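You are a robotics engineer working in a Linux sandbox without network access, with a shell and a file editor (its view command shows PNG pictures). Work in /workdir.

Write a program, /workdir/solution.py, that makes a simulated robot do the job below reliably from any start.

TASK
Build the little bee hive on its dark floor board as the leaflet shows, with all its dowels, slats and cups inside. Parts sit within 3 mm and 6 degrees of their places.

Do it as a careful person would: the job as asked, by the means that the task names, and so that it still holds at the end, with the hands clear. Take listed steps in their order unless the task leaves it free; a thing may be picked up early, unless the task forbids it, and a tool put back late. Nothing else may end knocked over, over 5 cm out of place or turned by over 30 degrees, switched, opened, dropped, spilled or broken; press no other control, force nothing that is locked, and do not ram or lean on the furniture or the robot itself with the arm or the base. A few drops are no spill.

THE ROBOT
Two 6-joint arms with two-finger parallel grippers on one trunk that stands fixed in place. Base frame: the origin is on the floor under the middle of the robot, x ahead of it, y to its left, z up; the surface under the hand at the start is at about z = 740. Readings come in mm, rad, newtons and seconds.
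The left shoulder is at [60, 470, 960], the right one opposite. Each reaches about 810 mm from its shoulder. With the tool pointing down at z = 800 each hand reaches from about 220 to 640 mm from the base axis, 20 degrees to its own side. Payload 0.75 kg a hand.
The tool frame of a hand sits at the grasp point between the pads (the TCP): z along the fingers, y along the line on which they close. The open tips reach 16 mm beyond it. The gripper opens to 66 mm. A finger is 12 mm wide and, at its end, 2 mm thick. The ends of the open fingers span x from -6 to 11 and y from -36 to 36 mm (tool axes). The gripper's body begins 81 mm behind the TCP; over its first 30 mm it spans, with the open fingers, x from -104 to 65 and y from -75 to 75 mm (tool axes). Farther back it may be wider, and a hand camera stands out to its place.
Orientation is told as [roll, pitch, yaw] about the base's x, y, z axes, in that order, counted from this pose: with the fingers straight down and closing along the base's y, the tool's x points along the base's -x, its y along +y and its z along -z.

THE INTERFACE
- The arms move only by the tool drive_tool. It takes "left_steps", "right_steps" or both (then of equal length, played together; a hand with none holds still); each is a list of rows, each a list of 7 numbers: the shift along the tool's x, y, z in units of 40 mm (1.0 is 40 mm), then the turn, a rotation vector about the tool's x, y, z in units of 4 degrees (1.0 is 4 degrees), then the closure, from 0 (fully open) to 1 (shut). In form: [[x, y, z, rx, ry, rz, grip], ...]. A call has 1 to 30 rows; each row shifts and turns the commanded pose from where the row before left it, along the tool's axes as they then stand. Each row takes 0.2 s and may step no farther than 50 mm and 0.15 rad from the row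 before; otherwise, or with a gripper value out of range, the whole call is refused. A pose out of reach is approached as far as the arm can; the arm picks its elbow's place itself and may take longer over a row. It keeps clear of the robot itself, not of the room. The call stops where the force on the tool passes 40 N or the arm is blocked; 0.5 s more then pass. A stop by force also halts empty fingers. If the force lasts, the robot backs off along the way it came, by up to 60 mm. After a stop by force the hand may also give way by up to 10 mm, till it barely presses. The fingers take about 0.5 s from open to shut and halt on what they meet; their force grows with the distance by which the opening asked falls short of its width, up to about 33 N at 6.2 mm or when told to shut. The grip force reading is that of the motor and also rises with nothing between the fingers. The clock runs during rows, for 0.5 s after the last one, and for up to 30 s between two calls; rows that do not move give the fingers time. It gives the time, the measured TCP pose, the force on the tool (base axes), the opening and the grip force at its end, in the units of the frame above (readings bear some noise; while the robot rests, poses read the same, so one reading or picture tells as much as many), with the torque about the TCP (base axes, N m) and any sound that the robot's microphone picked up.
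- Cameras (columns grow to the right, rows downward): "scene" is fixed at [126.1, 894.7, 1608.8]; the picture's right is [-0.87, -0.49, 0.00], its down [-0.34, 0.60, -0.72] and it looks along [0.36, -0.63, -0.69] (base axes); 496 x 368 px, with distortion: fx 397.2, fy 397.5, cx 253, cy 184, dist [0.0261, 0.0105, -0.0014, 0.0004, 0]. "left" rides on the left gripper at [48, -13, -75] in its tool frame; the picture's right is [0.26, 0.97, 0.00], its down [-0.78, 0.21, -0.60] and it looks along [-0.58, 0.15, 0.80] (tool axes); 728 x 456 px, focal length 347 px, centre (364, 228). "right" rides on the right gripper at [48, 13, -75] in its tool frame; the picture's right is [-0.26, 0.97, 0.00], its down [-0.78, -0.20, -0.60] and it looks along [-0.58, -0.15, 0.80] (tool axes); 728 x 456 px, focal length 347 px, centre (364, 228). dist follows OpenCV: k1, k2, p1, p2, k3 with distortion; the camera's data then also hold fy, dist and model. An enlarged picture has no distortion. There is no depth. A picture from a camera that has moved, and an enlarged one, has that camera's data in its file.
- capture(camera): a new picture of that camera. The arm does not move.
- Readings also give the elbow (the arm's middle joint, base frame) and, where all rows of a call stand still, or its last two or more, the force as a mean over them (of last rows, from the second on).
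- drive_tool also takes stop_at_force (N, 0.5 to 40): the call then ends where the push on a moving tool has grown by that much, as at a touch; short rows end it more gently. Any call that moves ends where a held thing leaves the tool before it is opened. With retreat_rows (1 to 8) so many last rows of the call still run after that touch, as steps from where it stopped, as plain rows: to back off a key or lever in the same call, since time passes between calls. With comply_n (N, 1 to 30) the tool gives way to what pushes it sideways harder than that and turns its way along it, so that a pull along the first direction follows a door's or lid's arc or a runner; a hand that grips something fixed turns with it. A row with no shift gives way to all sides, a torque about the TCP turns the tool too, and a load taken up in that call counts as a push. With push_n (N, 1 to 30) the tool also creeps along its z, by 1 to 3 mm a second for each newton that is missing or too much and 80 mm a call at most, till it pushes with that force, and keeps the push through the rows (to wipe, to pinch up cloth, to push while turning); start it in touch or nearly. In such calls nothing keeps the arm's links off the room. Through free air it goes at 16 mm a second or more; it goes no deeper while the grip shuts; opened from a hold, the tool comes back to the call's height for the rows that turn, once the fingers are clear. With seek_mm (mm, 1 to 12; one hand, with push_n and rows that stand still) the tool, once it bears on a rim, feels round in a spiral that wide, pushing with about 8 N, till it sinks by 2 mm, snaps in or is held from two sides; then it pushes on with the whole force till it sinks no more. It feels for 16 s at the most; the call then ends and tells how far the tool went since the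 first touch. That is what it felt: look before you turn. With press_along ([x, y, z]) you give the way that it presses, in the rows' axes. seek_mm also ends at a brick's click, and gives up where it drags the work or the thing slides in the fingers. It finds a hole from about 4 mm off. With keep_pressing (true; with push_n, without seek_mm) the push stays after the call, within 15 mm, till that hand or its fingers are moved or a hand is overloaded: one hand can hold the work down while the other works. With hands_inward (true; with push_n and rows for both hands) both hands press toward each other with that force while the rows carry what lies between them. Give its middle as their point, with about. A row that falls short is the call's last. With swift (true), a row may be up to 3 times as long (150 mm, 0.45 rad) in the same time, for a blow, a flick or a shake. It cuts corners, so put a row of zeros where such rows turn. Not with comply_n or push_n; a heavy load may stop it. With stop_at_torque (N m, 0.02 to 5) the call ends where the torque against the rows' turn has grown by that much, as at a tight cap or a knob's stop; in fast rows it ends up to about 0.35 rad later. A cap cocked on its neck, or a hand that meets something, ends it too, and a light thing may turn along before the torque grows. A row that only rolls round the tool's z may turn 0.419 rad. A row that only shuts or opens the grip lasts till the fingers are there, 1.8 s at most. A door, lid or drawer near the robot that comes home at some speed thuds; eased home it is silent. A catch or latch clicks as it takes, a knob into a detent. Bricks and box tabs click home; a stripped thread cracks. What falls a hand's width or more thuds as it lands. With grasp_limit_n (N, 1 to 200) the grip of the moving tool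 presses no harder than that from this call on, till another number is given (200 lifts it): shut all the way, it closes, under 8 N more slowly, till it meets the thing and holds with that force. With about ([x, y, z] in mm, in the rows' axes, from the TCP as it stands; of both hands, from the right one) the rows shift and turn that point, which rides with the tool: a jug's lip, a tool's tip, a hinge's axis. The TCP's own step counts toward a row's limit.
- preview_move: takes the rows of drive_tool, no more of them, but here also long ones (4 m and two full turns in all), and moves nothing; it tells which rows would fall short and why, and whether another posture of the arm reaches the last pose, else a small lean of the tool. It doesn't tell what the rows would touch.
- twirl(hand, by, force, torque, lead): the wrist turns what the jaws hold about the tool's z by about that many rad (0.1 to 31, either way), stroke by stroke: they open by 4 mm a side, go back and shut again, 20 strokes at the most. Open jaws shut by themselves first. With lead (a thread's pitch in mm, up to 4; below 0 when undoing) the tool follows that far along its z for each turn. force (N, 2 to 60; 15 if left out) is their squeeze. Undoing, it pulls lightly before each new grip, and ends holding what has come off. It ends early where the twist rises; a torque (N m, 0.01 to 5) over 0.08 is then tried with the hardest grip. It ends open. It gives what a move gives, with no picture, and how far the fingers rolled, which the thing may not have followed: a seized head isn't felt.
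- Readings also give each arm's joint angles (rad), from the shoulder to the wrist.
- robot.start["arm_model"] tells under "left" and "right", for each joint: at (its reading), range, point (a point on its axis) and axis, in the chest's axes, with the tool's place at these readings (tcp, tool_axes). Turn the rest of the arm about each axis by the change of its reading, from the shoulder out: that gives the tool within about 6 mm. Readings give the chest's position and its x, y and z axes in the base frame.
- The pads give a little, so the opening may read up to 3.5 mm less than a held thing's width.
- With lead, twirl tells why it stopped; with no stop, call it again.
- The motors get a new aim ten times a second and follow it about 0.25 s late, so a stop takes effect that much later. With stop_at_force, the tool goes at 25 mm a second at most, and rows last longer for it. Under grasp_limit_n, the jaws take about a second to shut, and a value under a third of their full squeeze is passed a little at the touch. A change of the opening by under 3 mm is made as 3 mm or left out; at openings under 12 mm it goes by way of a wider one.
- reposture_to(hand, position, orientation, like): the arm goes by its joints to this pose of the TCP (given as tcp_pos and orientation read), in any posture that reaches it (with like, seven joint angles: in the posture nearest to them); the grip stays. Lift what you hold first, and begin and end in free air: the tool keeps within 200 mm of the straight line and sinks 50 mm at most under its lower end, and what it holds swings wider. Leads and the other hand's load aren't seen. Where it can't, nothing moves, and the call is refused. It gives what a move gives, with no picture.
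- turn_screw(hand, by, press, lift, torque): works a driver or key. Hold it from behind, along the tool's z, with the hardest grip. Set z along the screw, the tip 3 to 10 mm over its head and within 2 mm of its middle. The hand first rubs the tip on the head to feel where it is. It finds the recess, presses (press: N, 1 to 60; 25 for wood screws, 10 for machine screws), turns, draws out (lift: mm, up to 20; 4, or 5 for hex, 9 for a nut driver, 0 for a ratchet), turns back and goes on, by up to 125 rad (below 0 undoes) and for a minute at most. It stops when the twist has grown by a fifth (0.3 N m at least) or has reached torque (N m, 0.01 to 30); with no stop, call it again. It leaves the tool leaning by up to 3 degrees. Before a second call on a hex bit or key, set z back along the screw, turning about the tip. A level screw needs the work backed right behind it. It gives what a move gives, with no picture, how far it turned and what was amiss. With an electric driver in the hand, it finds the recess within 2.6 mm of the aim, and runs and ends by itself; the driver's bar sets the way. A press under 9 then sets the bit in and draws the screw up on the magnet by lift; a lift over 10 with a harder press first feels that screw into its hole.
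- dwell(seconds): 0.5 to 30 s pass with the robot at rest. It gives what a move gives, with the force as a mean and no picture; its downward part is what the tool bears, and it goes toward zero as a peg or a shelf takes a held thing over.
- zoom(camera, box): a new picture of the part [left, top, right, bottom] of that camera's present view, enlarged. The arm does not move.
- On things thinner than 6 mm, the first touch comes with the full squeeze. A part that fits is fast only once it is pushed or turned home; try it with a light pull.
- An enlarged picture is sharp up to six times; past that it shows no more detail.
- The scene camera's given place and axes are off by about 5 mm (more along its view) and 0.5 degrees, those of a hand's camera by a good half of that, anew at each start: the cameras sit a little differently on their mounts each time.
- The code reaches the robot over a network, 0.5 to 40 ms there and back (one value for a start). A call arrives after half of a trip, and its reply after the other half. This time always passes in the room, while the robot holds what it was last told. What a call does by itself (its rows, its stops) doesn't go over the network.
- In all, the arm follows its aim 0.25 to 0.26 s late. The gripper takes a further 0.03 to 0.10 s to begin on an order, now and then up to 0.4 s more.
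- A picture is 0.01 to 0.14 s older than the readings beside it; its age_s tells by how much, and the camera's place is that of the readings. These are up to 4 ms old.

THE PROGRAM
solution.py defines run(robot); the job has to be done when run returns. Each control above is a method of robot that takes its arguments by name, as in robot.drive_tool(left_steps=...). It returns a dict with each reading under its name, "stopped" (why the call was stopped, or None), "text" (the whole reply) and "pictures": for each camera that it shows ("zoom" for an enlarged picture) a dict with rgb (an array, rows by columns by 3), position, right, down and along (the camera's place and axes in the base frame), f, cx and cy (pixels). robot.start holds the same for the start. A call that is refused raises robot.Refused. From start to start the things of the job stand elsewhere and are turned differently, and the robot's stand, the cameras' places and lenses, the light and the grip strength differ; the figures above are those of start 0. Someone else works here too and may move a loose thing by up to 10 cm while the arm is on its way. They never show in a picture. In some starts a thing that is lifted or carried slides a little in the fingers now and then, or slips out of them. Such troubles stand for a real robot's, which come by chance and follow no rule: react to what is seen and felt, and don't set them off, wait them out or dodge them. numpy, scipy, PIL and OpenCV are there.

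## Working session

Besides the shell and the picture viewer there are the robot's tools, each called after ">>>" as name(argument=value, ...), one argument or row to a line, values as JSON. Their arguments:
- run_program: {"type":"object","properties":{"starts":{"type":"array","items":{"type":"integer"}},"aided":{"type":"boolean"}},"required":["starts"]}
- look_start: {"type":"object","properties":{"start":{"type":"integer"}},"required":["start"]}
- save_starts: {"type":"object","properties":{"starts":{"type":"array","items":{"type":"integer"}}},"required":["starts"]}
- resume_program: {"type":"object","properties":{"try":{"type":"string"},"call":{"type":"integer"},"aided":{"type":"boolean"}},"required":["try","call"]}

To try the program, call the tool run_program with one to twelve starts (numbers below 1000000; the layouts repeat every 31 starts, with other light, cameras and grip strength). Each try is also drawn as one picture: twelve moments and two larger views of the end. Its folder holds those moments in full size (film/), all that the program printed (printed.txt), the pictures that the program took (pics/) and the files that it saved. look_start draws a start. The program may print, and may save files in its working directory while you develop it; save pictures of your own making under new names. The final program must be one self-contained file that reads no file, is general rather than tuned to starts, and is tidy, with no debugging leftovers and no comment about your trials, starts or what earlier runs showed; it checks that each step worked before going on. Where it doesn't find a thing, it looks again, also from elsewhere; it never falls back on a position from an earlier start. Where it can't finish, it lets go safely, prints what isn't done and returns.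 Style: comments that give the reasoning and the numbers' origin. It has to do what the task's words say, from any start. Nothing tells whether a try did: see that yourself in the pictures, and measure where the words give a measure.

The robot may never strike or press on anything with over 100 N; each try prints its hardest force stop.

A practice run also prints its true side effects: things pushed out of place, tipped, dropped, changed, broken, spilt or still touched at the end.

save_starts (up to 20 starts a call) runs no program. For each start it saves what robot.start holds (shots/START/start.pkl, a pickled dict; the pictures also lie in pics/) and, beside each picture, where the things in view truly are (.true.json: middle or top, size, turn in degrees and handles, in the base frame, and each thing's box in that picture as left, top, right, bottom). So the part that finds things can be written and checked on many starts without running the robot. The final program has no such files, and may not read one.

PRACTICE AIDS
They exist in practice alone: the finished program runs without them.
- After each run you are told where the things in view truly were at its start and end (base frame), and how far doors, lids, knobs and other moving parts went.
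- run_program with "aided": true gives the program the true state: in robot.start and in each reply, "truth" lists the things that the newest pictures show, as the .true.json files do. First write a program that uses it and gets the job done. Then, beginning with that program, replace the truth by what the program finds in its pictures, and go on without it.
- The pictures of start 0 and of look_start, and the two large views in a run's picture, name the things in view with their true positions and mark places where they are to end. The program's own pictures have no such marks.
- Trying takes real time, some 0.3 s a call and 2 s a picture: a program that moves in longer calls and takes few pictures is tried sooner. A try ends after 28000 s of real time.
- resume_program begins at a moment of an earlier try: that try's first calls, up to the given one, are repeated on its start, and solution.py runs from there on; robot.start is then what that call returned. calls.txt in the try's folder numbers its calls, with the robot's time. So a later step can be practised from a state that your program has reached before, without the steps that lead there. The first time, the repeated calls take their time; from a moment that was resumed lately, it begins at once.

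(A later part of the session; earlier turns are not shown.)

```bash
cd /workdir && cat src/a_base.py src/b_belief.py src/c_shapes.py
```

```text
"""Builds the little bee hive in the order of its leaflet.

The arms are soft and their readings are some degrees off, so everything is done by sight.  Every
picture is matched with the edges of the known parts; that corrects one joint estimate of the
arms' errors, the cameras' mounts and the parts' places.  A planner picks the hand and the grasp
for each part, and hands it on by way of the table where one grasp can't do both ends.

Units are mm, rad and N.  A pose is a 4 x 4 matrix, in the base frame unless said otherwise.
"""
import itertools
import time

import cv2
import numpy as np
from scipy.spatial import ConvexHull
from scipy.spatial.transform import Rotation

cv2.setNumThreads(1)
inv, norm, rad = np.linalg.inv, np.linalg.norm, np.radians

TABLE = 740.0                       # height of the table, from the task
UP = np.array([0.0, 0.0, 1.0])
GRAVITY = -9.81 * UP
SIDE = {"left": -1, "right": 1}     # the left arm is the mirror image of the right one


class Trouble(Exception):
    """A step didn't work; the text says how."""


# ---------------------------------------------------------------------------------------------
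# Poses.  A twist is six numbers: a shift and a rotation vector.
# ---------------------------------------------------------------------------------------------

def rot(axis, angle):
    """Rotation about the x, y or z axis (0, 1, 2); the angle may be an array."""
    angle = np.asarray(angle, float)
    i, j = (axis + 1) % 3, (axis + 2) % 3
    R = np.zeros(angle.shape + (3, 3))
    R[..., axis, axis] = 1
    R[..., i, i] = R[..., j, j] = np.cos(angle)
    R[..., j, i] = np.sin(angle)
    R[..., i, j] = -R[..., j, i]
    return R


def pose(R=np.eye(3), p=(0, 0, 0)):
    R, p = np.asarray(R, float), np.asarray(p, float)
    T = np.zeros(np.broadcast_shapes(R.shape[:-2], p.shape[:-1]) + (4, 4))
    T[..., :3, :3], T[..., :3, 3], T[..., 3, 3] = R, p, 1
    return T


def shift(x=0.0, y=0.0, z=0.0):
    return pose(p=np.stack(np.broadcast_arrays(x, y, z), -1))


def turn(axis, angle):
    return pose(rot(axis, angle))


def upright(x, y, z, yaw=0.0):
    return shift(x, y, z) @ turn(2, yaw)


def yaw_of(T):
    return np.arctan2(T[..., 1, 0] - T[..., 0, 1], T[..., 0, 0] + T[..., 1, 1])


def on_table(T):
    return upright(*T[:2, 3], TABLE, yaw_of(T))


def lean_of(T):
    return np.arccos(np.clip(T[..., 2, 2], -1, 1))


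def apply(T, points):
    return np.asarray(points, float) @ np.swapaxes(T[..., :3, :3], -1, -2) + (
        T[:3, 3] if T.ndim == 2 else T[..., None, :3, 3])


def twist(x):
    x = np.asarray(x, float)
    return pose(cv2.Rodrigues(x[3:].copy())[0], x[:3])


def between(A, B):
    """The shift and the rotation vector, in base axes, that take pose A to pose B."""
    return np.r_[B[:3, 3] - A[:3, 3], Rotation.from_matrix(B[:3, :3] @ A[:3, :3].T).as_rotvec()]


def untwist(T):
    return between(np.eye(4), T)


def moved(T, x):
    """T shifted, and turned about its own origin, by the twist x in base axes."""
    return pose(twist(x)[:3, :3] @ T[:3, :3], T[:3, 3] + x[:3])


def adjoint(T):
    """Takes a small twist in the frame T to the same motion in the frame that T is given in."""
    R = T[:3, :3]
    return np.block([[R, np.cross(T[:3, 3], R, axis=0)], [np.zeros((3, 3)), R]])


def spread(shift_mm, turn_deg):
    """Six standard deviations; each argument is one number or one for each of x, y, z."""
    return np.r_[np.broadcast_to(shift_mm, 3), rad(np.broadcast_to(turn_deg, 3))].astype(float)


# ---------------------------------------------------------------------------------------------
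# What is known: a tree of frames whose errors share one covariance (a Kalman filter)
# ---------------------------------------------------------------------------------------------

class Belief:
    def __init__(self):
        self.frames, self.P = [], np.zeros((0, 0))

    def add(self, frame, sigma):
        n = len(self.P)
        self.frames.append(frame)
        self.P = np.pad(self.P, (0, 6))
        self.P[n:, n:] = np.diag(sigma ** 2)
        return slice(n, n + 6)

    def save(self):
        return self.P.copy(), [(frame, frame.parent, frame.local) for frame in self.frames]

    def restore(self, saved):
        self.P, self.frames = saved[0].copy(), [entry[0] for entry in saved[1]]
        for frame, parent, local in saved[1]:
            frame.parent, frame.local = parent, local

    def correct(self, step, gained):
        for frame in self.frames:
            frame.local = frame.stepped(step)
        self.P = self.P - gained
        self.P = (self.P + self.P.T) / 2

    def jacobian(self, frame, reference, about):
        """How the errors move the frame against the reference, as a twist in the frame about."""
        J = frame.jacobian() - (reference.jacobian() if reference else 0)
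        return adjoint(inv(about)) @ J

    def loosen(self, frame, sigma, about=None):
        """Allows that the frame has moved by so much (in the frame about, else its own)."""
        L = np.diag(sigma) if about is None else adjoint(inv(frame.T) @ about) * sigma
        self.P[frame.index, frame.index] += L @ L.T

    def fade(self, frame, keep, sigma):
        """Keeps only a share of what is known of a frame that is sigma off its parent."""
        frame.local = twist(keep * untwist(frame.local))
        self.P[frame.index] *= keep
        self.P[:, frame.index] *= keep
        self.loosen(frame, sigma * np.sqrt(1 - keep ** 2))

    def attach(self, frame, parent):
        """From now on the frame rides with this parent (None: the room)."""
        T = frame.T
        J = self.jacobian(frame, parent, T)
        self.P[frame.index] = J @ self.P
        self.P[:, frame.index] = self.P @ J.T
        frame.parent, frame.local = parent, inv(parent.T) @ T if parent else T

    def put(self, frame, parent, local, sigma):
        """Forgets where the frame was and takes it to be at local on the parent."""
        self.fade(frame, 0, sigma)
        frame.parent, frame.local = parent, local


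class Frame:
    """A pose on its parent; its error is a twist in its own axes."""

    def __init__(self, belief, parent, local, sigma):
        self.belief, self.parent, self.local = belief, parent, local
        self.index = belief.add(self, sigma)

    @property
    def T(self):
        return self.pose()

    def stepped(self, step):
        return self.local if step is None else self.local @ twist(step[self.index])

    def on_parent(self, step):
        return self.stepped(step)

    def pose(self, step=None):
        """The pose, if the errors of all frames were as in step."""
        return self.parent.pose(step) @ self.on_parent(step) if self.parent else self.on_parent(step)

    def own_jacobian(self):
        return adjoint(self.T)

    def jacobian(self):
        J = self.parent.jacobian() if self.parent else np.zeros((6, len(self.belief.P)))
        J[:, self.index] = self.own_jacobian()
        return J


# ---------------------------------------------------------------------------------------------
# The parts.  Each part's frame is as it sits in the finished hive: the origin is under its
# middle, x points to the back, z up.  Sizes were measured in enlarged pictures.
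# ---------------------------------------------------------------------------------------------

# Colours as log(red / green), log(blue / green) and log brightness, each less that of the grey
# table: the mean and the spread that they show in pictures.
PAINTS = dict(
    wood=((0.26, -0.30, 0.0), (0.07, 0.06, 0.35)), dark=((0.28, -0.20, -0.18), (0.06, 0.07, 0.35)),
    pale=((0.12, -0.24, 0.15), (0.06, 0.07, 0.35)), bamboo=((0.0, -0.37, 0.2), (0.08, 0.12, 0.35)),
    blue=((-0.5, 0.47, -0.4), (0.2, 0.17, 0.6)), yellow=((0.15, -1.05, -0.25), (0.1, 0.35, 0.6)),
    white=((-0.02, 0.04, 0.1), (0.06, 0.06, 0.4)), green=((-0.57, -0.34, -0.25), (0.15, 0.15, 0.6)),
    red=((0.9, -0.11, -0.55), (0.22, 0.15, 0.6)), orange=((0.5, -0.9, -0.55), (0.15, 0.33, 0.7)),
    brown=((0.33, -0.11, -0.5), (0.07, 0.07, 0.35)), paper=((-0.02, 0.04, 0.45), (0.06, 0.06, 0.2)))


def grid(x0, x1, y0, y1, z0, z1, pitch):
    """Points that fill a block, a face or a line, at most pitch apart."""
    axes = [np.linspace(a, b, int(np.ceil(abs(b - a) / pitch)) + 1) for a, b in ((x0, x1), (y0, y1), (z0, z1))]
    return np.stack(np.meshgrid(*axes), -1).reshape(-1, 3)


def square(x, y, z, pitch):
    """Points on the level outline of a rectangle that reaches x and y from the middle."""
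    return np.vstack([grid(*sides, z, z, pitch) for k in (-1, 1)
                      for sides in ((-x, x, k * y, k * y), (k * x, k * x, -y, y))])


def ring(r, z, count):
    a = np.arange(count) * 2 * np.pi / count
    return np.c_[r * np.cos(a), r * np.sin(a), z + 0 * a]


class Shape:
    """A part's sharp edges (as points 1 mm apart), its colours and its bulk (blocks and barrels)."""

    def __init__(self):
        self.points, self.tangents = np.zeros((0, 3)), np.zeros((0, 3))
        self.marks = np.zeros(0, bool)      # edges that tell the part's front, or where it ends
        self.small = np.zeros(0, bool)      # holes, notches and the like
        self.blocks, self.barrels = np.zeros((0, 2, 3)), []
        self.pieces = []                    # the corners of each block and barrel
        self.cloud = np.zeros((0, 3))       # points all over the underside
        self.skin = []                      # paint, points, their normal or None, weight

    @property
    def big(self):
        return len(self.points) > 800

    def paint(self, name, points, normal=None, weight=1.0):
        """Points of this colour; with a weight below 0, points beside the part that aren't."""
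        self.skin.append((name, points, normal, weight))
        return self

    def add(self, points, tangents, mark):
        self.points = np.vstack([self.points, points])
        self.tangents = np.vstack([self.tangents, np.broadcast_to(tangents, points.shape)])
        self.marks = np.r_[self.marks, np.full(len(points), mark)]
        self.small = np.r_[self.small, np.full(len(points), len(points) < 50)]
        return self

    def line(self, a, b, mark=False):
        a, b = np.array(a, float), np.array(b, float)
        length = norm(b - a)
        along = np.arange(1.0, length - 0.9)            # corners are rounded: leave them out
        return self.add(a + along[:, None] * (b - a) / length, (b - a) / length, mark)

    def outline(self, corners, mark=False):
        for a, b in zip(corners, corners[1:] + corners[:1]):
            self.line(a, b, mark)
        return self

    def rect(self, x0, x1, y0, y1, z, mark=False):
        return self.outline([(x0, y0, z), (x1, y0, z), (x1, y1, z), (x0, y1, z)], mark)

    def circle(self, centre, r, mark=False, axis=2):
        out = np.roll(ring(1, 0, max(int(2 * np.pi * r), 48)), axis - 2, axis=1)
        return self.add(centre + r * out, np.cross(np.eye(3)[axis], out), mark)

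    def wires(self, x0, x1, y0, y1, z0, z1, mark=False):
        for x, y in itertools.product((x0, x1), (y0, y1)):
            self.line((x, y, z0), (x, y, z1), mark)
        return self.rect(x0, x1, y0, y1, z0, mark).rect(x0, x1, y0, y1, z1, mark)

    def bulk(self, x0, x1, y0, y1, z0, z1):
        self.blocks = np.concatenate([self.blocks, [np.sort([(x0, y0, z0), (x1, y1, z1)], 0)]])
        self.pieces.append(grid(x0, x1, y0, y1, z0, z1, 1000))
        self.cloud = np.vstack([self.cloud, grid(x0, x1, y0, y1, z0, z0, 12)])
        return self

    def block(self, *sides, mark=False):
        return self.bulk(*sides).wires(*sides, mark=mark)

    def barrel(self, r, z0, z1):
        self.barrels.append((r, z0, z1))
        self.pieces.append(np.vstack([ring(r, z0, 12), ring(r, z1, 12)]))
        self.cloud = np.vstack([self.cloud, ring(r, z0, 8)])
        return self

    def edges(self, eye):
        """Points and tangents of all edges, with the outlines of round things as seen from eye."""
        points, tangents = [self.points], [self.tangents]
        for r, z0, z1 in self.barrels:
            z = np.arange(z0 + 0.5, z1, 0.7)
            half = np.arccos(min(r / max(norm(eye[:2]), 1e-6), 1))
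            for a in np.arctan2(eye[1], eye[0]) + np.array([-half, half]):
                points.append(np.c_[r * np.cos(a) + 0 * z, r * np.sin(a) + 0 * z, z])
                tangents.append(np.tile(UP, (len(z), 1)))
        extra = (0, sum(map(len, points[1:])))
        return (np.vstack(points), np.vstack(tangents), np.pad(self.marks, extra),
                np.pad(self.small, extra, constant_values=True))

    def hides(self, points, eye, slack=0.35):
        """Which points have this shape between them and the eye (all in the shape's frame)."""
        ray = eye - points
        ray[np.abs(ray) < 1e-9] = 1e-9
        hidden = np.zeros(len(points), bool)
        if len(self.blocks):
            sides = self.blocks + np.array([slack, -slack])[:, None]
            t = (sides[:, :, None] - points) / ray
            enter, leave = t.min(1).max(-1), t.max(1).min(-1)
            hidden |= (np.maximum(enter, 0) < np.minimum(leave, 1)).any(0)
        for r, z0, z1 in self.barrels:
            t = np.clip((np.array([[z0 + slack], [z1 - slack]]) - points[:, 2]) / ray[:, 2], 0, 1)
            nearest = -(points[:, :2] * ray[:, :2]).sum(1) / (ray[:, :2] ** 2).sum(1)
            nearest = np.clip(nearest, t.min(0), t.max(0))
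            hidden |= (t[0] != t[1]) & (norm(points[:, :2] + nearest[:, None] * ray[:, :2], axis=1) < r - slack)
        return hidden


FLOOR_H, NEST_H, BROOD_H, HONEY_H = 30.0, 60.0, 50.0, 45.0
HOLES, HOLE_R = [(-45, 70), (-45, -70)], 5.4        # for the dowels, alike on all three levels
NOTCHES = (36, 0, -36)                              # for the slats, in the nest box
CUP_SEATS, HONEY_FLOOR = [(-12, 27), (-12, -27)], 12.0
LID_PLUG, LID_TOP = 6.0, 22.0


def box_shape(height, colour, notches=()):
    """A frame, 160 mm square, of 20 mm walls."""
    s = Shape().wires(-80, 80, -80, 80, 0, height)
    s.paint("wood", square(73, 73, height, 18)).paint("wood", square(88, 88, height, 22), weight=-0.6)
    for k in (-1, 1):
        s.bulk(60 * k, 80 * k, -80, 80, 0, height).bulk(-80, 80, 60 * k, 80 * k, 0, height)
        s.paint(colour, grid(80 * k, 80 * k, -66, 66, 12, height - 12, 40), (k, 0, 0), 0.5)
        s.paint(colour, grid(-66, 66, 80 * k, 80 * k, 12, height - 12, 40), (0, k, 0), 0.5)
    wall = [(60, 60)]
    for y in notches:
        wall += [(60, y + 6.5), (70.7, y + 6.5), (70.7, y - 6.5), (60, y - 6.5)]
    wall.append((60, -60))
    return s.outline([(k * x, k * y, height) for k in (1, -1) for x, y in wall])


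def make_shapes():
    floor = Shape().block(-110, 95, -100, 100, 0, FLOOR_H)
    nest = box_shape(NEST_H, "blue", NOTCHES).rect(-60, 60, -60, 60, 0).circle((-80, 0, 21.6), 4.5, True, axis=0)
    brood = box_shape(BROOD_H, "yellow").rect(-60, 60, -60, 60, 0)
    for shape, top in ((floor, FLOOR_H), (nest, NEST_H), (brood, BROOD_H)):
        for x, y in HOLES:
            shape.circle((x, y, top), HOLE_R, mark=True)
    honey = box_shape(HONEY_H, "white").bulk(-60, 60, -60, 60, 0, HONEY_FLOOR)
    honey.rect(42.5, 52, -45, 45, HONEY_FLOOR, mark=True)
    for x, y in CUP_SEATS:
        honey.circle((x, y, HONEY_FLOOR), 15, mark=True)
    lid = Shape().block(-80, 80, -80, 80, LID_PLUG, LID_TOP).bulk(-60, 60, -60, 60, 0, LID_PLUG)
    lid.circle((0, 0, LID_TOP), 7.5)
    tray = Shape().block(-40, 40, -90, 90, 0, 18).rect(-2.7, 2.7, -74.5, -34.5, 18, mark=True)
    rest = Shape()
    for k in (-1, 1):
        nest.block(-90, -86, k * 13.7, k * 26.3, 0, 30, mark=True).bulk(-86, -80, k * 20.5, k * 26.3, 0, 30)
        lid.block(k * 41.5, k * 58.5, -69.5, 69.5, LID_TOP, 39, mark=True)
        rest.block(k * 40, k * 50, -60, 60, 0, 12)
        for y in (-0.5, 35, 70.5):
            tray.circle((k * 20, y, 18), HOLE_R, mark=True)
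    plate = Shape().block(-2.5, 2.5, -20, 20, 0, 50).bulk(-17.5, -2.5, -4, 4, 14, 22)
    plate.circle((-17.5, 0, 18), 5, mark=True, axis=0).circle((-2.5, 0, 18), 5, mark=True, axis=0)
    dowel = Shape().barrel(5, 3, 27).circle((0, 0, 30), 3.3).circle((0, 0, 0), 3.3)
    cup = Shape().barrel(14, 0, 26).circle((0, 0, 0), 14).circle((0, 0, 26), 14).circle((0, 0, 26), 12)
    bung = Shape().barrel(7, 0, 14).barrel(12, 15, 26).circle((0, 0, 0), 7)
    bung.circle((0, 0, 15), 11.8).circle((0, 0, 27), 11.3)
    slat = Shape().block(-70, 70, -6, 6, 0, 8)
    slat.marks, rest.marks = np.abs(slat.points[:, 0]) == 70, np.abs(rest.points[:, 1]) == 60
    leaflet = Shape().outline([(0, -212.5, 0), (0, 212.5, 0), (142, 212.5, 265), (142, -212.5, 265)])
    for x in range(0, 142, 8):
        leaflet.bulk(x, 200, -212, 212, x * 1.87, (x + 8) * 1.87)
    for colour, sides in (("green", (14, 32, -160, -122)), ("paper", (3, 3, -205, 205)),
                          ("paper", (136, 136, -205, 40)), ("paper", (10, 130, 208, 208))):
        leaflet.paint(colour, grid(*sides, 0, 0, 14) @ [[1, 0, 1.87], [0, 1, 0], [0, 0, 0]], (-0.88, 0, 0.47))
    for shape, colour, inside, beside in (
            (floor, "dark", grid(-102, 87, -92, 92, 30, 30, 32), square(112, 110, 15, 28) - [7.5, 0, 0]),
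            (lid, "green", grid(-72, 72, -72, 72, 22, 22, 25), square(92, 92, 14, 24)),
            (tray, "pale", grid(-33, 33, -83, 83, 18, 18, 24), square(50, 100, 9, 20)),
            (slat, "bamboo", grid(-65, 65, 0, 0, 7, 7, 10), square(80, 15, 4, 20)),
            (plate, "red", grid(0, 0, -15, 15, 6, 44, 10), square(0, 27, 25, 54)),
            (cup, "orange", np.vstack([ring(10, 10, 6), ring(10, 22, 6)]), ring(28, 13, 8)),
            (bung, "brown", np.vstack([ring(7, 18, 6), ring(7, 26, 6)]), ring(22, 20, 8)),
            (dowel, "pale", grid(0, 0, 0, 0, 5, 27, 4), ring(12, 20, 8))):
        shape.paint(colour, inside).paint(colour, beside, weight=-0.7)
    return dict(floor=floor, nest=nest, brood=brood, honey=honey, lid=lid, plate=plate, dowel=dowel, cup=cup,
                bung=bung, slat=slat, tray=tray, rest=rest, leaflet=leaflet)


SHAPES = make_shapes()


class Part(Frame):
    def __init__(self, belief, kind, parent, local, sigma):
        super().__init__(belief, parent, local, sigma)
        self.kind, self.shape = kind, SHAPES.get(kind)
        self.built = kind == "floor"    # belongs to the hive
        self.lost = False               # isn't where it is believed to be


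def pieces_of(parts):
    return [apply(T, piece) for part in parts for T in [part.T] for piece in part.shape.pieces]


class Relief:
    """How high things stand, as a map with a pixel to the mm.  The hand always comes from above,
    so where it clears this map it also clears all on its way down."""

    CORNER, SIZE = np.array([0, -900]), np.array([1150, 1950])
    STAND = grid(0, 186, -900, 1050, TABLE, 843, 2000)      # the robot's own, as preview_move tells of it

    def __init__(self, pieces):
        self.pieces, self.maps = sorted([self.STAND, *pieces], key=lambda piece: piece[:, 2].max()), {}

    def height(self, points, margin=0):
        """The highest top within margin mm of each point."""
        if margin not in self.maps:
            image = self.maps[margin] = np.full(self.SIZE[::-1], TABLE, np.float32)
            for piece in self.pieces:
                hull = cv2.convexHull(np.round(piece[:, :2] - self.CORNER).astype(np.int32))
                cv2.fillConvexPoly(image, hull, piece[:, 2].max())
                cv2.polylines(image, [hull], True, piece[:, 2].max(), max(2 * margin, 1))
        ij = np.clip(points[..., :2] - self.CORNER + 0.5, 0, self.SIZE - 1).astype(np.int32)
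        return self.maps[margin][ij[..., 1], ij[..., 0]]

    def headroom(self, T, cloud, margin):
        """For each pose, how far the cloud is above all that lies within margin mm of it."""
        room = [(points[..., 2] - self.height(points, margin)).min(-1)
                for k in range(0, len(T), 500) for points in [apply(T[k:k + 500], cloud)]]
        return np.concatenate(room or [[]])
```

```bash
cd /workdir && cat src/d_vision.py src/e_hunt.py
```

```text
# ---------------------------------------------------------------------------------------------
# Seeing: the edges of the parts' shapes are fitted to the edges in pictures
# ---------------------------------------------------------------------------------------------

class View:
    """A picture without distortion.  Points are given in its camera's axes: right, down, along."""

    def __init__(self, picture, arm):
        self.rgb, self.f, self.arm, self.camera, self.q = picture["rgb"], picture["f"], arm, arm.camera, arm.q
        self.centre = np.array([picture["cx"], picture["cy"]]) - 0.5
        self.size = np.array(self.rgb.shape[1::-1])
        self.smooth = cv2.GaussianBlur(self.rgb.astype(np.float32), (0, 0), 0.8)
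        self.robot = np.zeros(self.rgb.shape[:2], np.uint8)     # where the robot is in the way

    @property
    def T(self):
        """Where the camera was."""
        return self.arm.tool_at(self.q) @ self.camera.local

    def project(self, points):
        depth = np.maximum(points[..., 2], 1e-3)
        return points[..., :2] * (self.f / depth)[..., None] + self.centre, depth

    def onto(self, uv, z):
        """Where the rays through pixels meet the level z, in the base frame."""
        T, xy = self.T, (np.asarray(uv, float) - self.centre) / self.f
        ray = np.concatenate([xy, np.ones(xy.shape[:-1] + (1,))], -1) @ T[:3, :3].T
        return T[:3, 3] + ray * ((z - T[2, 3]) / np.minimum(ray[..., 2], -1e-3))[..., None]

    def free(self, uv, border=3):
        """Which pixels lie in the picture and not behind the robot."""
        inside = ((uv > border) & (uv < self.size - 1 - border)).all(-1)
        ij = np.clip(uv, 0, self.size - 1).astype(int)
        return inside & (self.robot[ij[..., 1], ij[..., 0]] == 0)

    def colours(self, uv):
        flat = uv.reshape(-1, uv.shape[-2], 2).astype(np.float32)
        found = cv2.remap(self.smooth, flat, None, cv2.INTER_LINEAR, borderMode=cv2.BORDER_REPLICATE)
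        return found.reshape(uv.shape[:-1] + (3,))

    def paint_robot(self, points, margin):
        """Marks the convex hull of these points, grown by so many pixels, as robot."""
        uv, depth = self.project(points)
        uv = uv[depth > 5]
        if len(uv) > 2:
            hull = cv2.convexHull(np.clip(uv, -2e4, 2e4).astype(np.int32))
            cv2.fillConvexPoly(self.robot, hull, 1)
            cv2.polylines(self.robot, [hull], True, 1, int(np.clip(2 * margin, 1, 200)))


def contrast(a, b):
    """How much two colours differ, and how bright they are.  A change of hue counts more than one
    of brightness alone, which wood grain and shadows make too."""
    mean = (a + b) / 2 + 20
    step = b - a
    size2 = (mean * mean).sum(-1)
    bright2 = (step * mean).sum(-1) ** 2 / size2
    return np.sqrt(bright2 + 6 * np.maximum((step * step).sum(-1) - bright2, 0)), np.sqrt(size2)


class Edges:
    """The points of a part's edges that a view should show, some pixels apart.

    poses tells where this part and those that may hide it are, in the camera's axes.
    """

    def __init__(self, view, part, poses, step):
        self.view, self.part, T = view, part, poses[part]
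        local, tangent, marks, small = part.shape.edges(inv(T)[:3, 3])
        points, tangent = apply(T, local), tangent @ T[:3, :3].T
        uv, depth = view.project(points)
        way = view.project(points + 0.1 * tangent)[0] - uv
        length = norm(way, axis=1) + 1e-9
        # Small features are sampled twice as closely as long edges.
        run = np.cumsum(np.minimum(10 * length * np.where(small, 2, 1) / step, 1))
        keep = (np.diff(np.floor(run), prepend=0) > 0) & view.free(uv) & (depth > 20)
        keep = np.flatnonzero(keep & (length > 0.015 * view.f / depth))     # not seen end on
        for other, T in poses.items():
            if len(keep):
                back = inv(T)
                keep = keep[~other.shape.hides(apply(back, points[keep]), back[:3, 3])]
        self.local, self.uv, self.marks = local[keep], uv[keep], marks[keep]
        self.way = way[keep] / length[keep, None]
        self.normal = self.way[:, ::-1] * [1, -1]
        self.noise = np.hypot(0.6, 0.15 * view.f / depth[keep])     # blur, and 0.15 mm of rounding

    def search(self, reach):
        """Finds the four clearest steps of colour within reach pixels across each point."""
        offsets = np.arange(-reach - 4, reach + 5, dtype=float)
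        across = self.uv[:, None] + offsets[:, None] * self.normal[:, None]
        profile = sum(self.view.colours(across + k * self.way[:, None]) for k in (-1.5, 0, 1.5)) / 3
        step, level = contrast(profile[:, :-2], profile[:, 2:])
        # A true edge is a sharp peak; grain and shadows are broad slopes.
        sharp = (step[:, 3:-3] - 0.7 * np.minimum(step[:, :-6], step[:, 6:])) / level[:, 3:-3]
        left, mid, right = step[:, 2:-4], step[:, 3:-3], step[:, 4:-2]
        peak = (mid >= left) & (mid > right) & self.view.free(across[:, 4:-4], 1)
        fine = offsets[4:-4] + 0.5 * (right - left) / np.maximum(2 * mid - left - right, 1e-6)
        self.strength = sharp ** 2 / (sharp ** 2 + 0.05 ** 2) * (sharp > 0)
        clear = np.where(peak, self.strength + 0.3 * np.minimum(sharp, 1), 0)
        best = np.argsort(-clear, axis=1)[:, :4]
        self.clear = np.take_along_axis(clear, best, 1)
        self.found = np.where(self.clear > 0, np.take_along_axis(fine, best, 1), 0)

    def offset(self, T):
        """How far across its edge each point has moved if the part stands at T."""
        return ((self.view.project(apply(T, self.local))[0] - self.uv) * self.normal).sum(-1)

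    def slope(self, T):
        """The change of the offsets for a twist of the part in its own axes."""
        uv, depth = self.view.project(apply(T, self.local))
        along = -((uv - self.view.centre) * self.normal).sum(1)
        per_mm = np.c_[self.normal * self.view.f, along] / depth[:, None] @ T[:3, :3]
        return np.c_[per_mm, np.cross(self.local, per_mm)]

    def hits(self):
        """For each point, from 0 to 1, how clearly an edge lies right there."""
        near = np.exp(-0.5 * (self.found / (1.6 * self.noise[:, None])) ** 2)
        return (np.minimum(self.clear, 1) * near).max(1)


class Fit:
    """Finds the errors of the belief that put the parts' edges on those in a view.

    It works on z, the parts' twists against the camera in units of their joint uncertainty.
    The parts in others only hide things.  The belief changes only with accept().
    """

    SHAPE_DOUBT = spread(0.15, 0.1)     # what no picture gets beyond, however many edges it shows

    def __init__(self, view, parts, others=(), guesses=3000):
        self.view, self.parts, self.belief = view, list(parts), view.camera.belief
        self.others = [p for p in others if p not in self.parts]
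        view.arm.suppose(view.q)
        A = np.vstack([self.belief.jacobian(p, view.camera, p.T) for p in self.parts])
        own = np.diag(np.tile(self.SHAPE_DOUBT ** 2, len(self.parts)))
        self.L = np.linalg.cholesky(A @ self.belief.P @ A.T + own)
        self.G, self.own = self.belief.P @ A.T @ inv(self.L).T, own @ inv(self.L).T
        self.z, self.H = np.zeros(len(A)), np.eye(len(A))
        self.look(14)
        if self.edges:
            wide = guesses and max(map(self.doubt, self.edges)) > 2.5
            if wide:
                self.guess(guesses)
            self.refine(0.4 if wide else 1.0)
            self.refine(0.15)
            self.look(6)
        for e in self.edges:
            e.search(3)

    def poses(self, others=()):
        step = self.G @ self.z
        back = inv(self.view.camera.pose(step))
        poses = {p: back @ p.pose(step) for p in [*self.parts, *others]}
        for p, x in zip(self.parts, (self.own @ self.z).reshape(-1, 6)):
            poses[p] = poses[p] @ twist(x)
        return poses

    def look(self, step):
        self.seen = self.poses(self.others)
        self.edges = [e for e in (Edges(self.view, p, self.seen, step) for p in self.parts) if len(e.uv)]

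    def jacobian(self, e, T):
        k = 6 * self.parts.index(e.part)
        return e.slope(T) @ self.L[k:k + 6]

    def doubt(self, e):
        """How many pixels the edges may be off before the fit."""
        return np.percentile(norm(self.jacobian(e, self.seen[e.part]), axis=1), 80)

    def refine(self, scale):
        self.look(6)
        widths = [np.clip(scale * self.doubt(e), 1.5, 12) for e in self.edges]
        for e, width in zip(self.edges, widths):
            e.search(int(2.5 * width + 1))
        for cooling in (1, 1, 0.7, 0.5, 0.35, 0.2, 0.1, 0):
            self.H, g, poses = np.eye(len(self.z)), -self.z, self.poses()
            for e, width in zip(self.edges, widths):
                miss = e.found - e.offset(poses[e.part])[:, None]
                trust = e.clear * np.exp(-0.5 * (miss / np.hypot(cooling * width, 1.3 * e.noise)[:, None]) ** 2)
                trust /= trust.sum(1, keepdims=True) + 0.25
                J = self.jacobian(e, poses[e.part])
                worth = 0.25 / e.noise ** 2         # neighbouring points err alike: four count as one
                self.H += J.T @ (J * (worth * trust.sum(1))[:, None])
                g = g + J.T @ (worth * (trust * miss).sum(1))
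            self.z = self.z + np.linalg.solve(self.H, g)

    def guess(self, count):
        """Starts from the best of many random poses, since edges may be mistaken for others."""
        reach = int(np.clip(3 * max(map(self.doubt, self.edges)), 6, 90))
        J = np.vstack([self.jacobian(e, self.seen[e.part]) for e in self.edges]).astype(np.float32)
        for e in self.edges:
            e.search(reach)
        strength = np.vstack([e.strength for e in self.edges]).astype(np.float32)
        rng, rows = np.random.default_rng(0), np.arange(len(J))
        z = rng.normal(0, 1.2, (count, len(self.z)))
        shown = np.linalg.svd(J, full_matrices=False)
        shown = shown[2][shown[1] > 0.5 * np.sqrt(len(J))]      # the ways that move edges by 0.5 px
        for blur, jitter in ((reach / 12, 0.4), (reach / 20, 0.2), (reach / 40, 0.08), (0, 0)):
            blur, z = max(blur, 0.8), z @ shown.T @ shown
            soft = cv2.GaussianBlur(cv2.dilate(strength, np.ones((1, 1 + 2 * int(blur / 2)))), (0, 1), blur)
            soft -= soft.mean(1, keepdims=True)
            column = np.clip(z.astype(np.float32) @ J.T + reach + 0.5, 0, 2 * reach).astype(int)
            score = soft[rows, column].sum(1) - 0.0013 * len(J) * (z ** 2).sum(1)
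            best = z[np.argsort(-score)[:count // 40]]
            z = np.repeat(best, 20, axis=0)
            z = np.vstack([best, z + rng.normal(0, jitter, z.shape)])
        self.z = best[0]

    def quality(self, part=None, marks=False):
        """The share of expected edge points that were found, and how many were expected."""
        hits = [e.hits()[e.marks] if marks else e.hits() for e in self.edges if part in (None, e.part)]
        hits = np.concatenate(hits or [[]])
        return hits.sum() / max(len(hits), 1), len(hits)

    def accept(self):
        self.belief.correct(self.G @ self.z, self.G @ (np.eye(len(self.z)) - inv(self.H)) @ self.G.T)


# ---------------------------------------------------------------------------------------------
# Finding: colours tell roughly where a part is, and its edges must then bear that out
# ---------------------------------------------------------------------------------------------

def tint(rgb):
    red, green, blue = np.moveaxis(np.log(rgb + 3), -1, 0)
    return np.stack([red - green, blue - green, (red + green + blue) / 3], -1)


class Palette:
    """Tells how much places in a view look like a paint.  The known parts hide what is behind them."""

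    def __init__(self, view, known, rng):
        self.view, self.back = view, inv(view.T)
        self.tops = np.zeros(view.robot.shape, np.uint16)       # the top of the known part in each pixel
        for piece in sorted(pieces_of(known), key=lambda piece: piece[:, 2].max()):
            uv, depth = view.project(apply(self.back, piece))
            if depth.min() > 20:
                cv2.fillConvexPoly(self.tops, cv2.convexHull(np.round(uv).astype(np.int32)), piece[:, 2].max() + 0.5)
        self.pixels = rng.uniform(0, view.size - 1, (20000, 2))
        self.pixels = self.pixels[view.free(self.pixels)]
        # The table is the commonest warm grey; measuring against it takes out the camera's cast.
        tints, self.table = tint(self.at(view.smooth, self.pixels)), np.array([0.13, -0.18, 0])
        for width in (0.12, 0.06, 0.04):
            grey = norm((tints - self.table)[:, :2], axis=1) < width
            if grey.sum() > 50:
                self.table = np.r_[np.median(tints[grey, :2], 0), np.percentile(tints[grey, 2], 65)]

    def at(self, image, uv):
        ij = np.clip(uv + 0.5, 0, self.view.size - 1).astype(int)
        return image[ij[..., 1], ij[..., 0]]

    def likeness(self, paint, uv):
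        mean, width = PAINTS[paint]
        rgb = self.at(self.view.smooth, uv)
        width = width * (1 + 1.5 * (rgb[:, [0, 2, 2]] > 250))       # a clipped colour tells less
        miss2 = (((tint(rgb) - self.table - mean) / width) ** 2).sum(-1)
        return 1 / (1 + (miss2 / 5) ** 2)

    def guesses(self, shape, stances, allowed, count, rng):
        """The best of many poses that put a point of the part's main colour on a pixel of it."""
        paint, points = shape.skin[0][:2]
        uv = self.pixels[self.likeness(paint, self.pixels) > 0.5]
        uv = rng.permutation(np.repeat(uv, 12, axis=0))[:2500]
        T = turn(2, rng.uniform(0, 2 * np.pi, len(uv))) @ rng.choice(stances, len(uv))
        point = apply(T, rng.choice(points, len(uv))[:, None])[:, 0]
        T[:, :2, 3] += (self.view.onto(uv, point[:, 2]) - point)[:, :2]
        T = T[allowed(T)]
        return T[np.argsort(-self.score(shape, T))[:count]]

    def score(self, shape, T):
        """Up to about 1 for poses at which the colours fit, and 0 for those out of view."""
        C, total = self.back @ T, 0
        for paint, local, normal, weight in shape.skin:
            points, height = apply(C, local), T[:, 2, :3] @ local.T + T[:, 2, 3:]
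            uv, depth = self.view.project(points)
            shown = self.view.free(uv) & (depth > 50) & (depth < 900) & (height > self.at(self.tops, uv))
            if normal:
                shown &= (points * (C[:, None, :3, :3] @ normal)).sum(-1) < -0.15 * depth
            like = np.zeros(shown.shape)
            like[shown] = self.likeness(paint, uv[shown]) - (0.3 if weight > 0 else 0)
            total = total + weight / 0.7 * like.mean(1)
        return total


def candidates(shape, stances, palettes, allowed, count, rng):
    """Up to count poses, apart from one another, at which the colours fit best, with their scores."""
    def score(T):
        return np.where(allowed(T), sum(p.score(shape, T) for p in palettes), -1)

    T = np.concatenate([p.guesses(shape, stances, allowed, 100 + 400 // len(palettes), rng) for p in palettes])
    size = np.ptp(np.vstack(shape.pieces)[:, :2], axis=0)
    scores, found = score(T), []
    while len(found) < count and len(T) and scores.max() > 0.15:
        best = T[np.argmax(scores)]
        for step in (1, 0.6, 0.3, 0.15):
            x, y, yaw = step * rng.normal(0, 1, (3, 40)) * np.r_[0.06 * size + 2.5, 0.12][:, None]
            level = upright(*best[:3, 3], yaw_of(best))
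            near = level @ upright(x, y, 0, yaw) @ inv(level) @ best
            near[0] = best
            tried = score(near)
            best = near[np.argmax(tried)]
        found.append((tried.max(), best))
        keep = (np.abs(apply(inv(best), T[:, :3, 3])[:, :2]) > 0.3 * size + 12).any(1)
        keep[np.argmax(scores)] = False
        T, scores = T[keep], scores[keep]
    return sorted(found, key=lambda entry: -entry[0])
```

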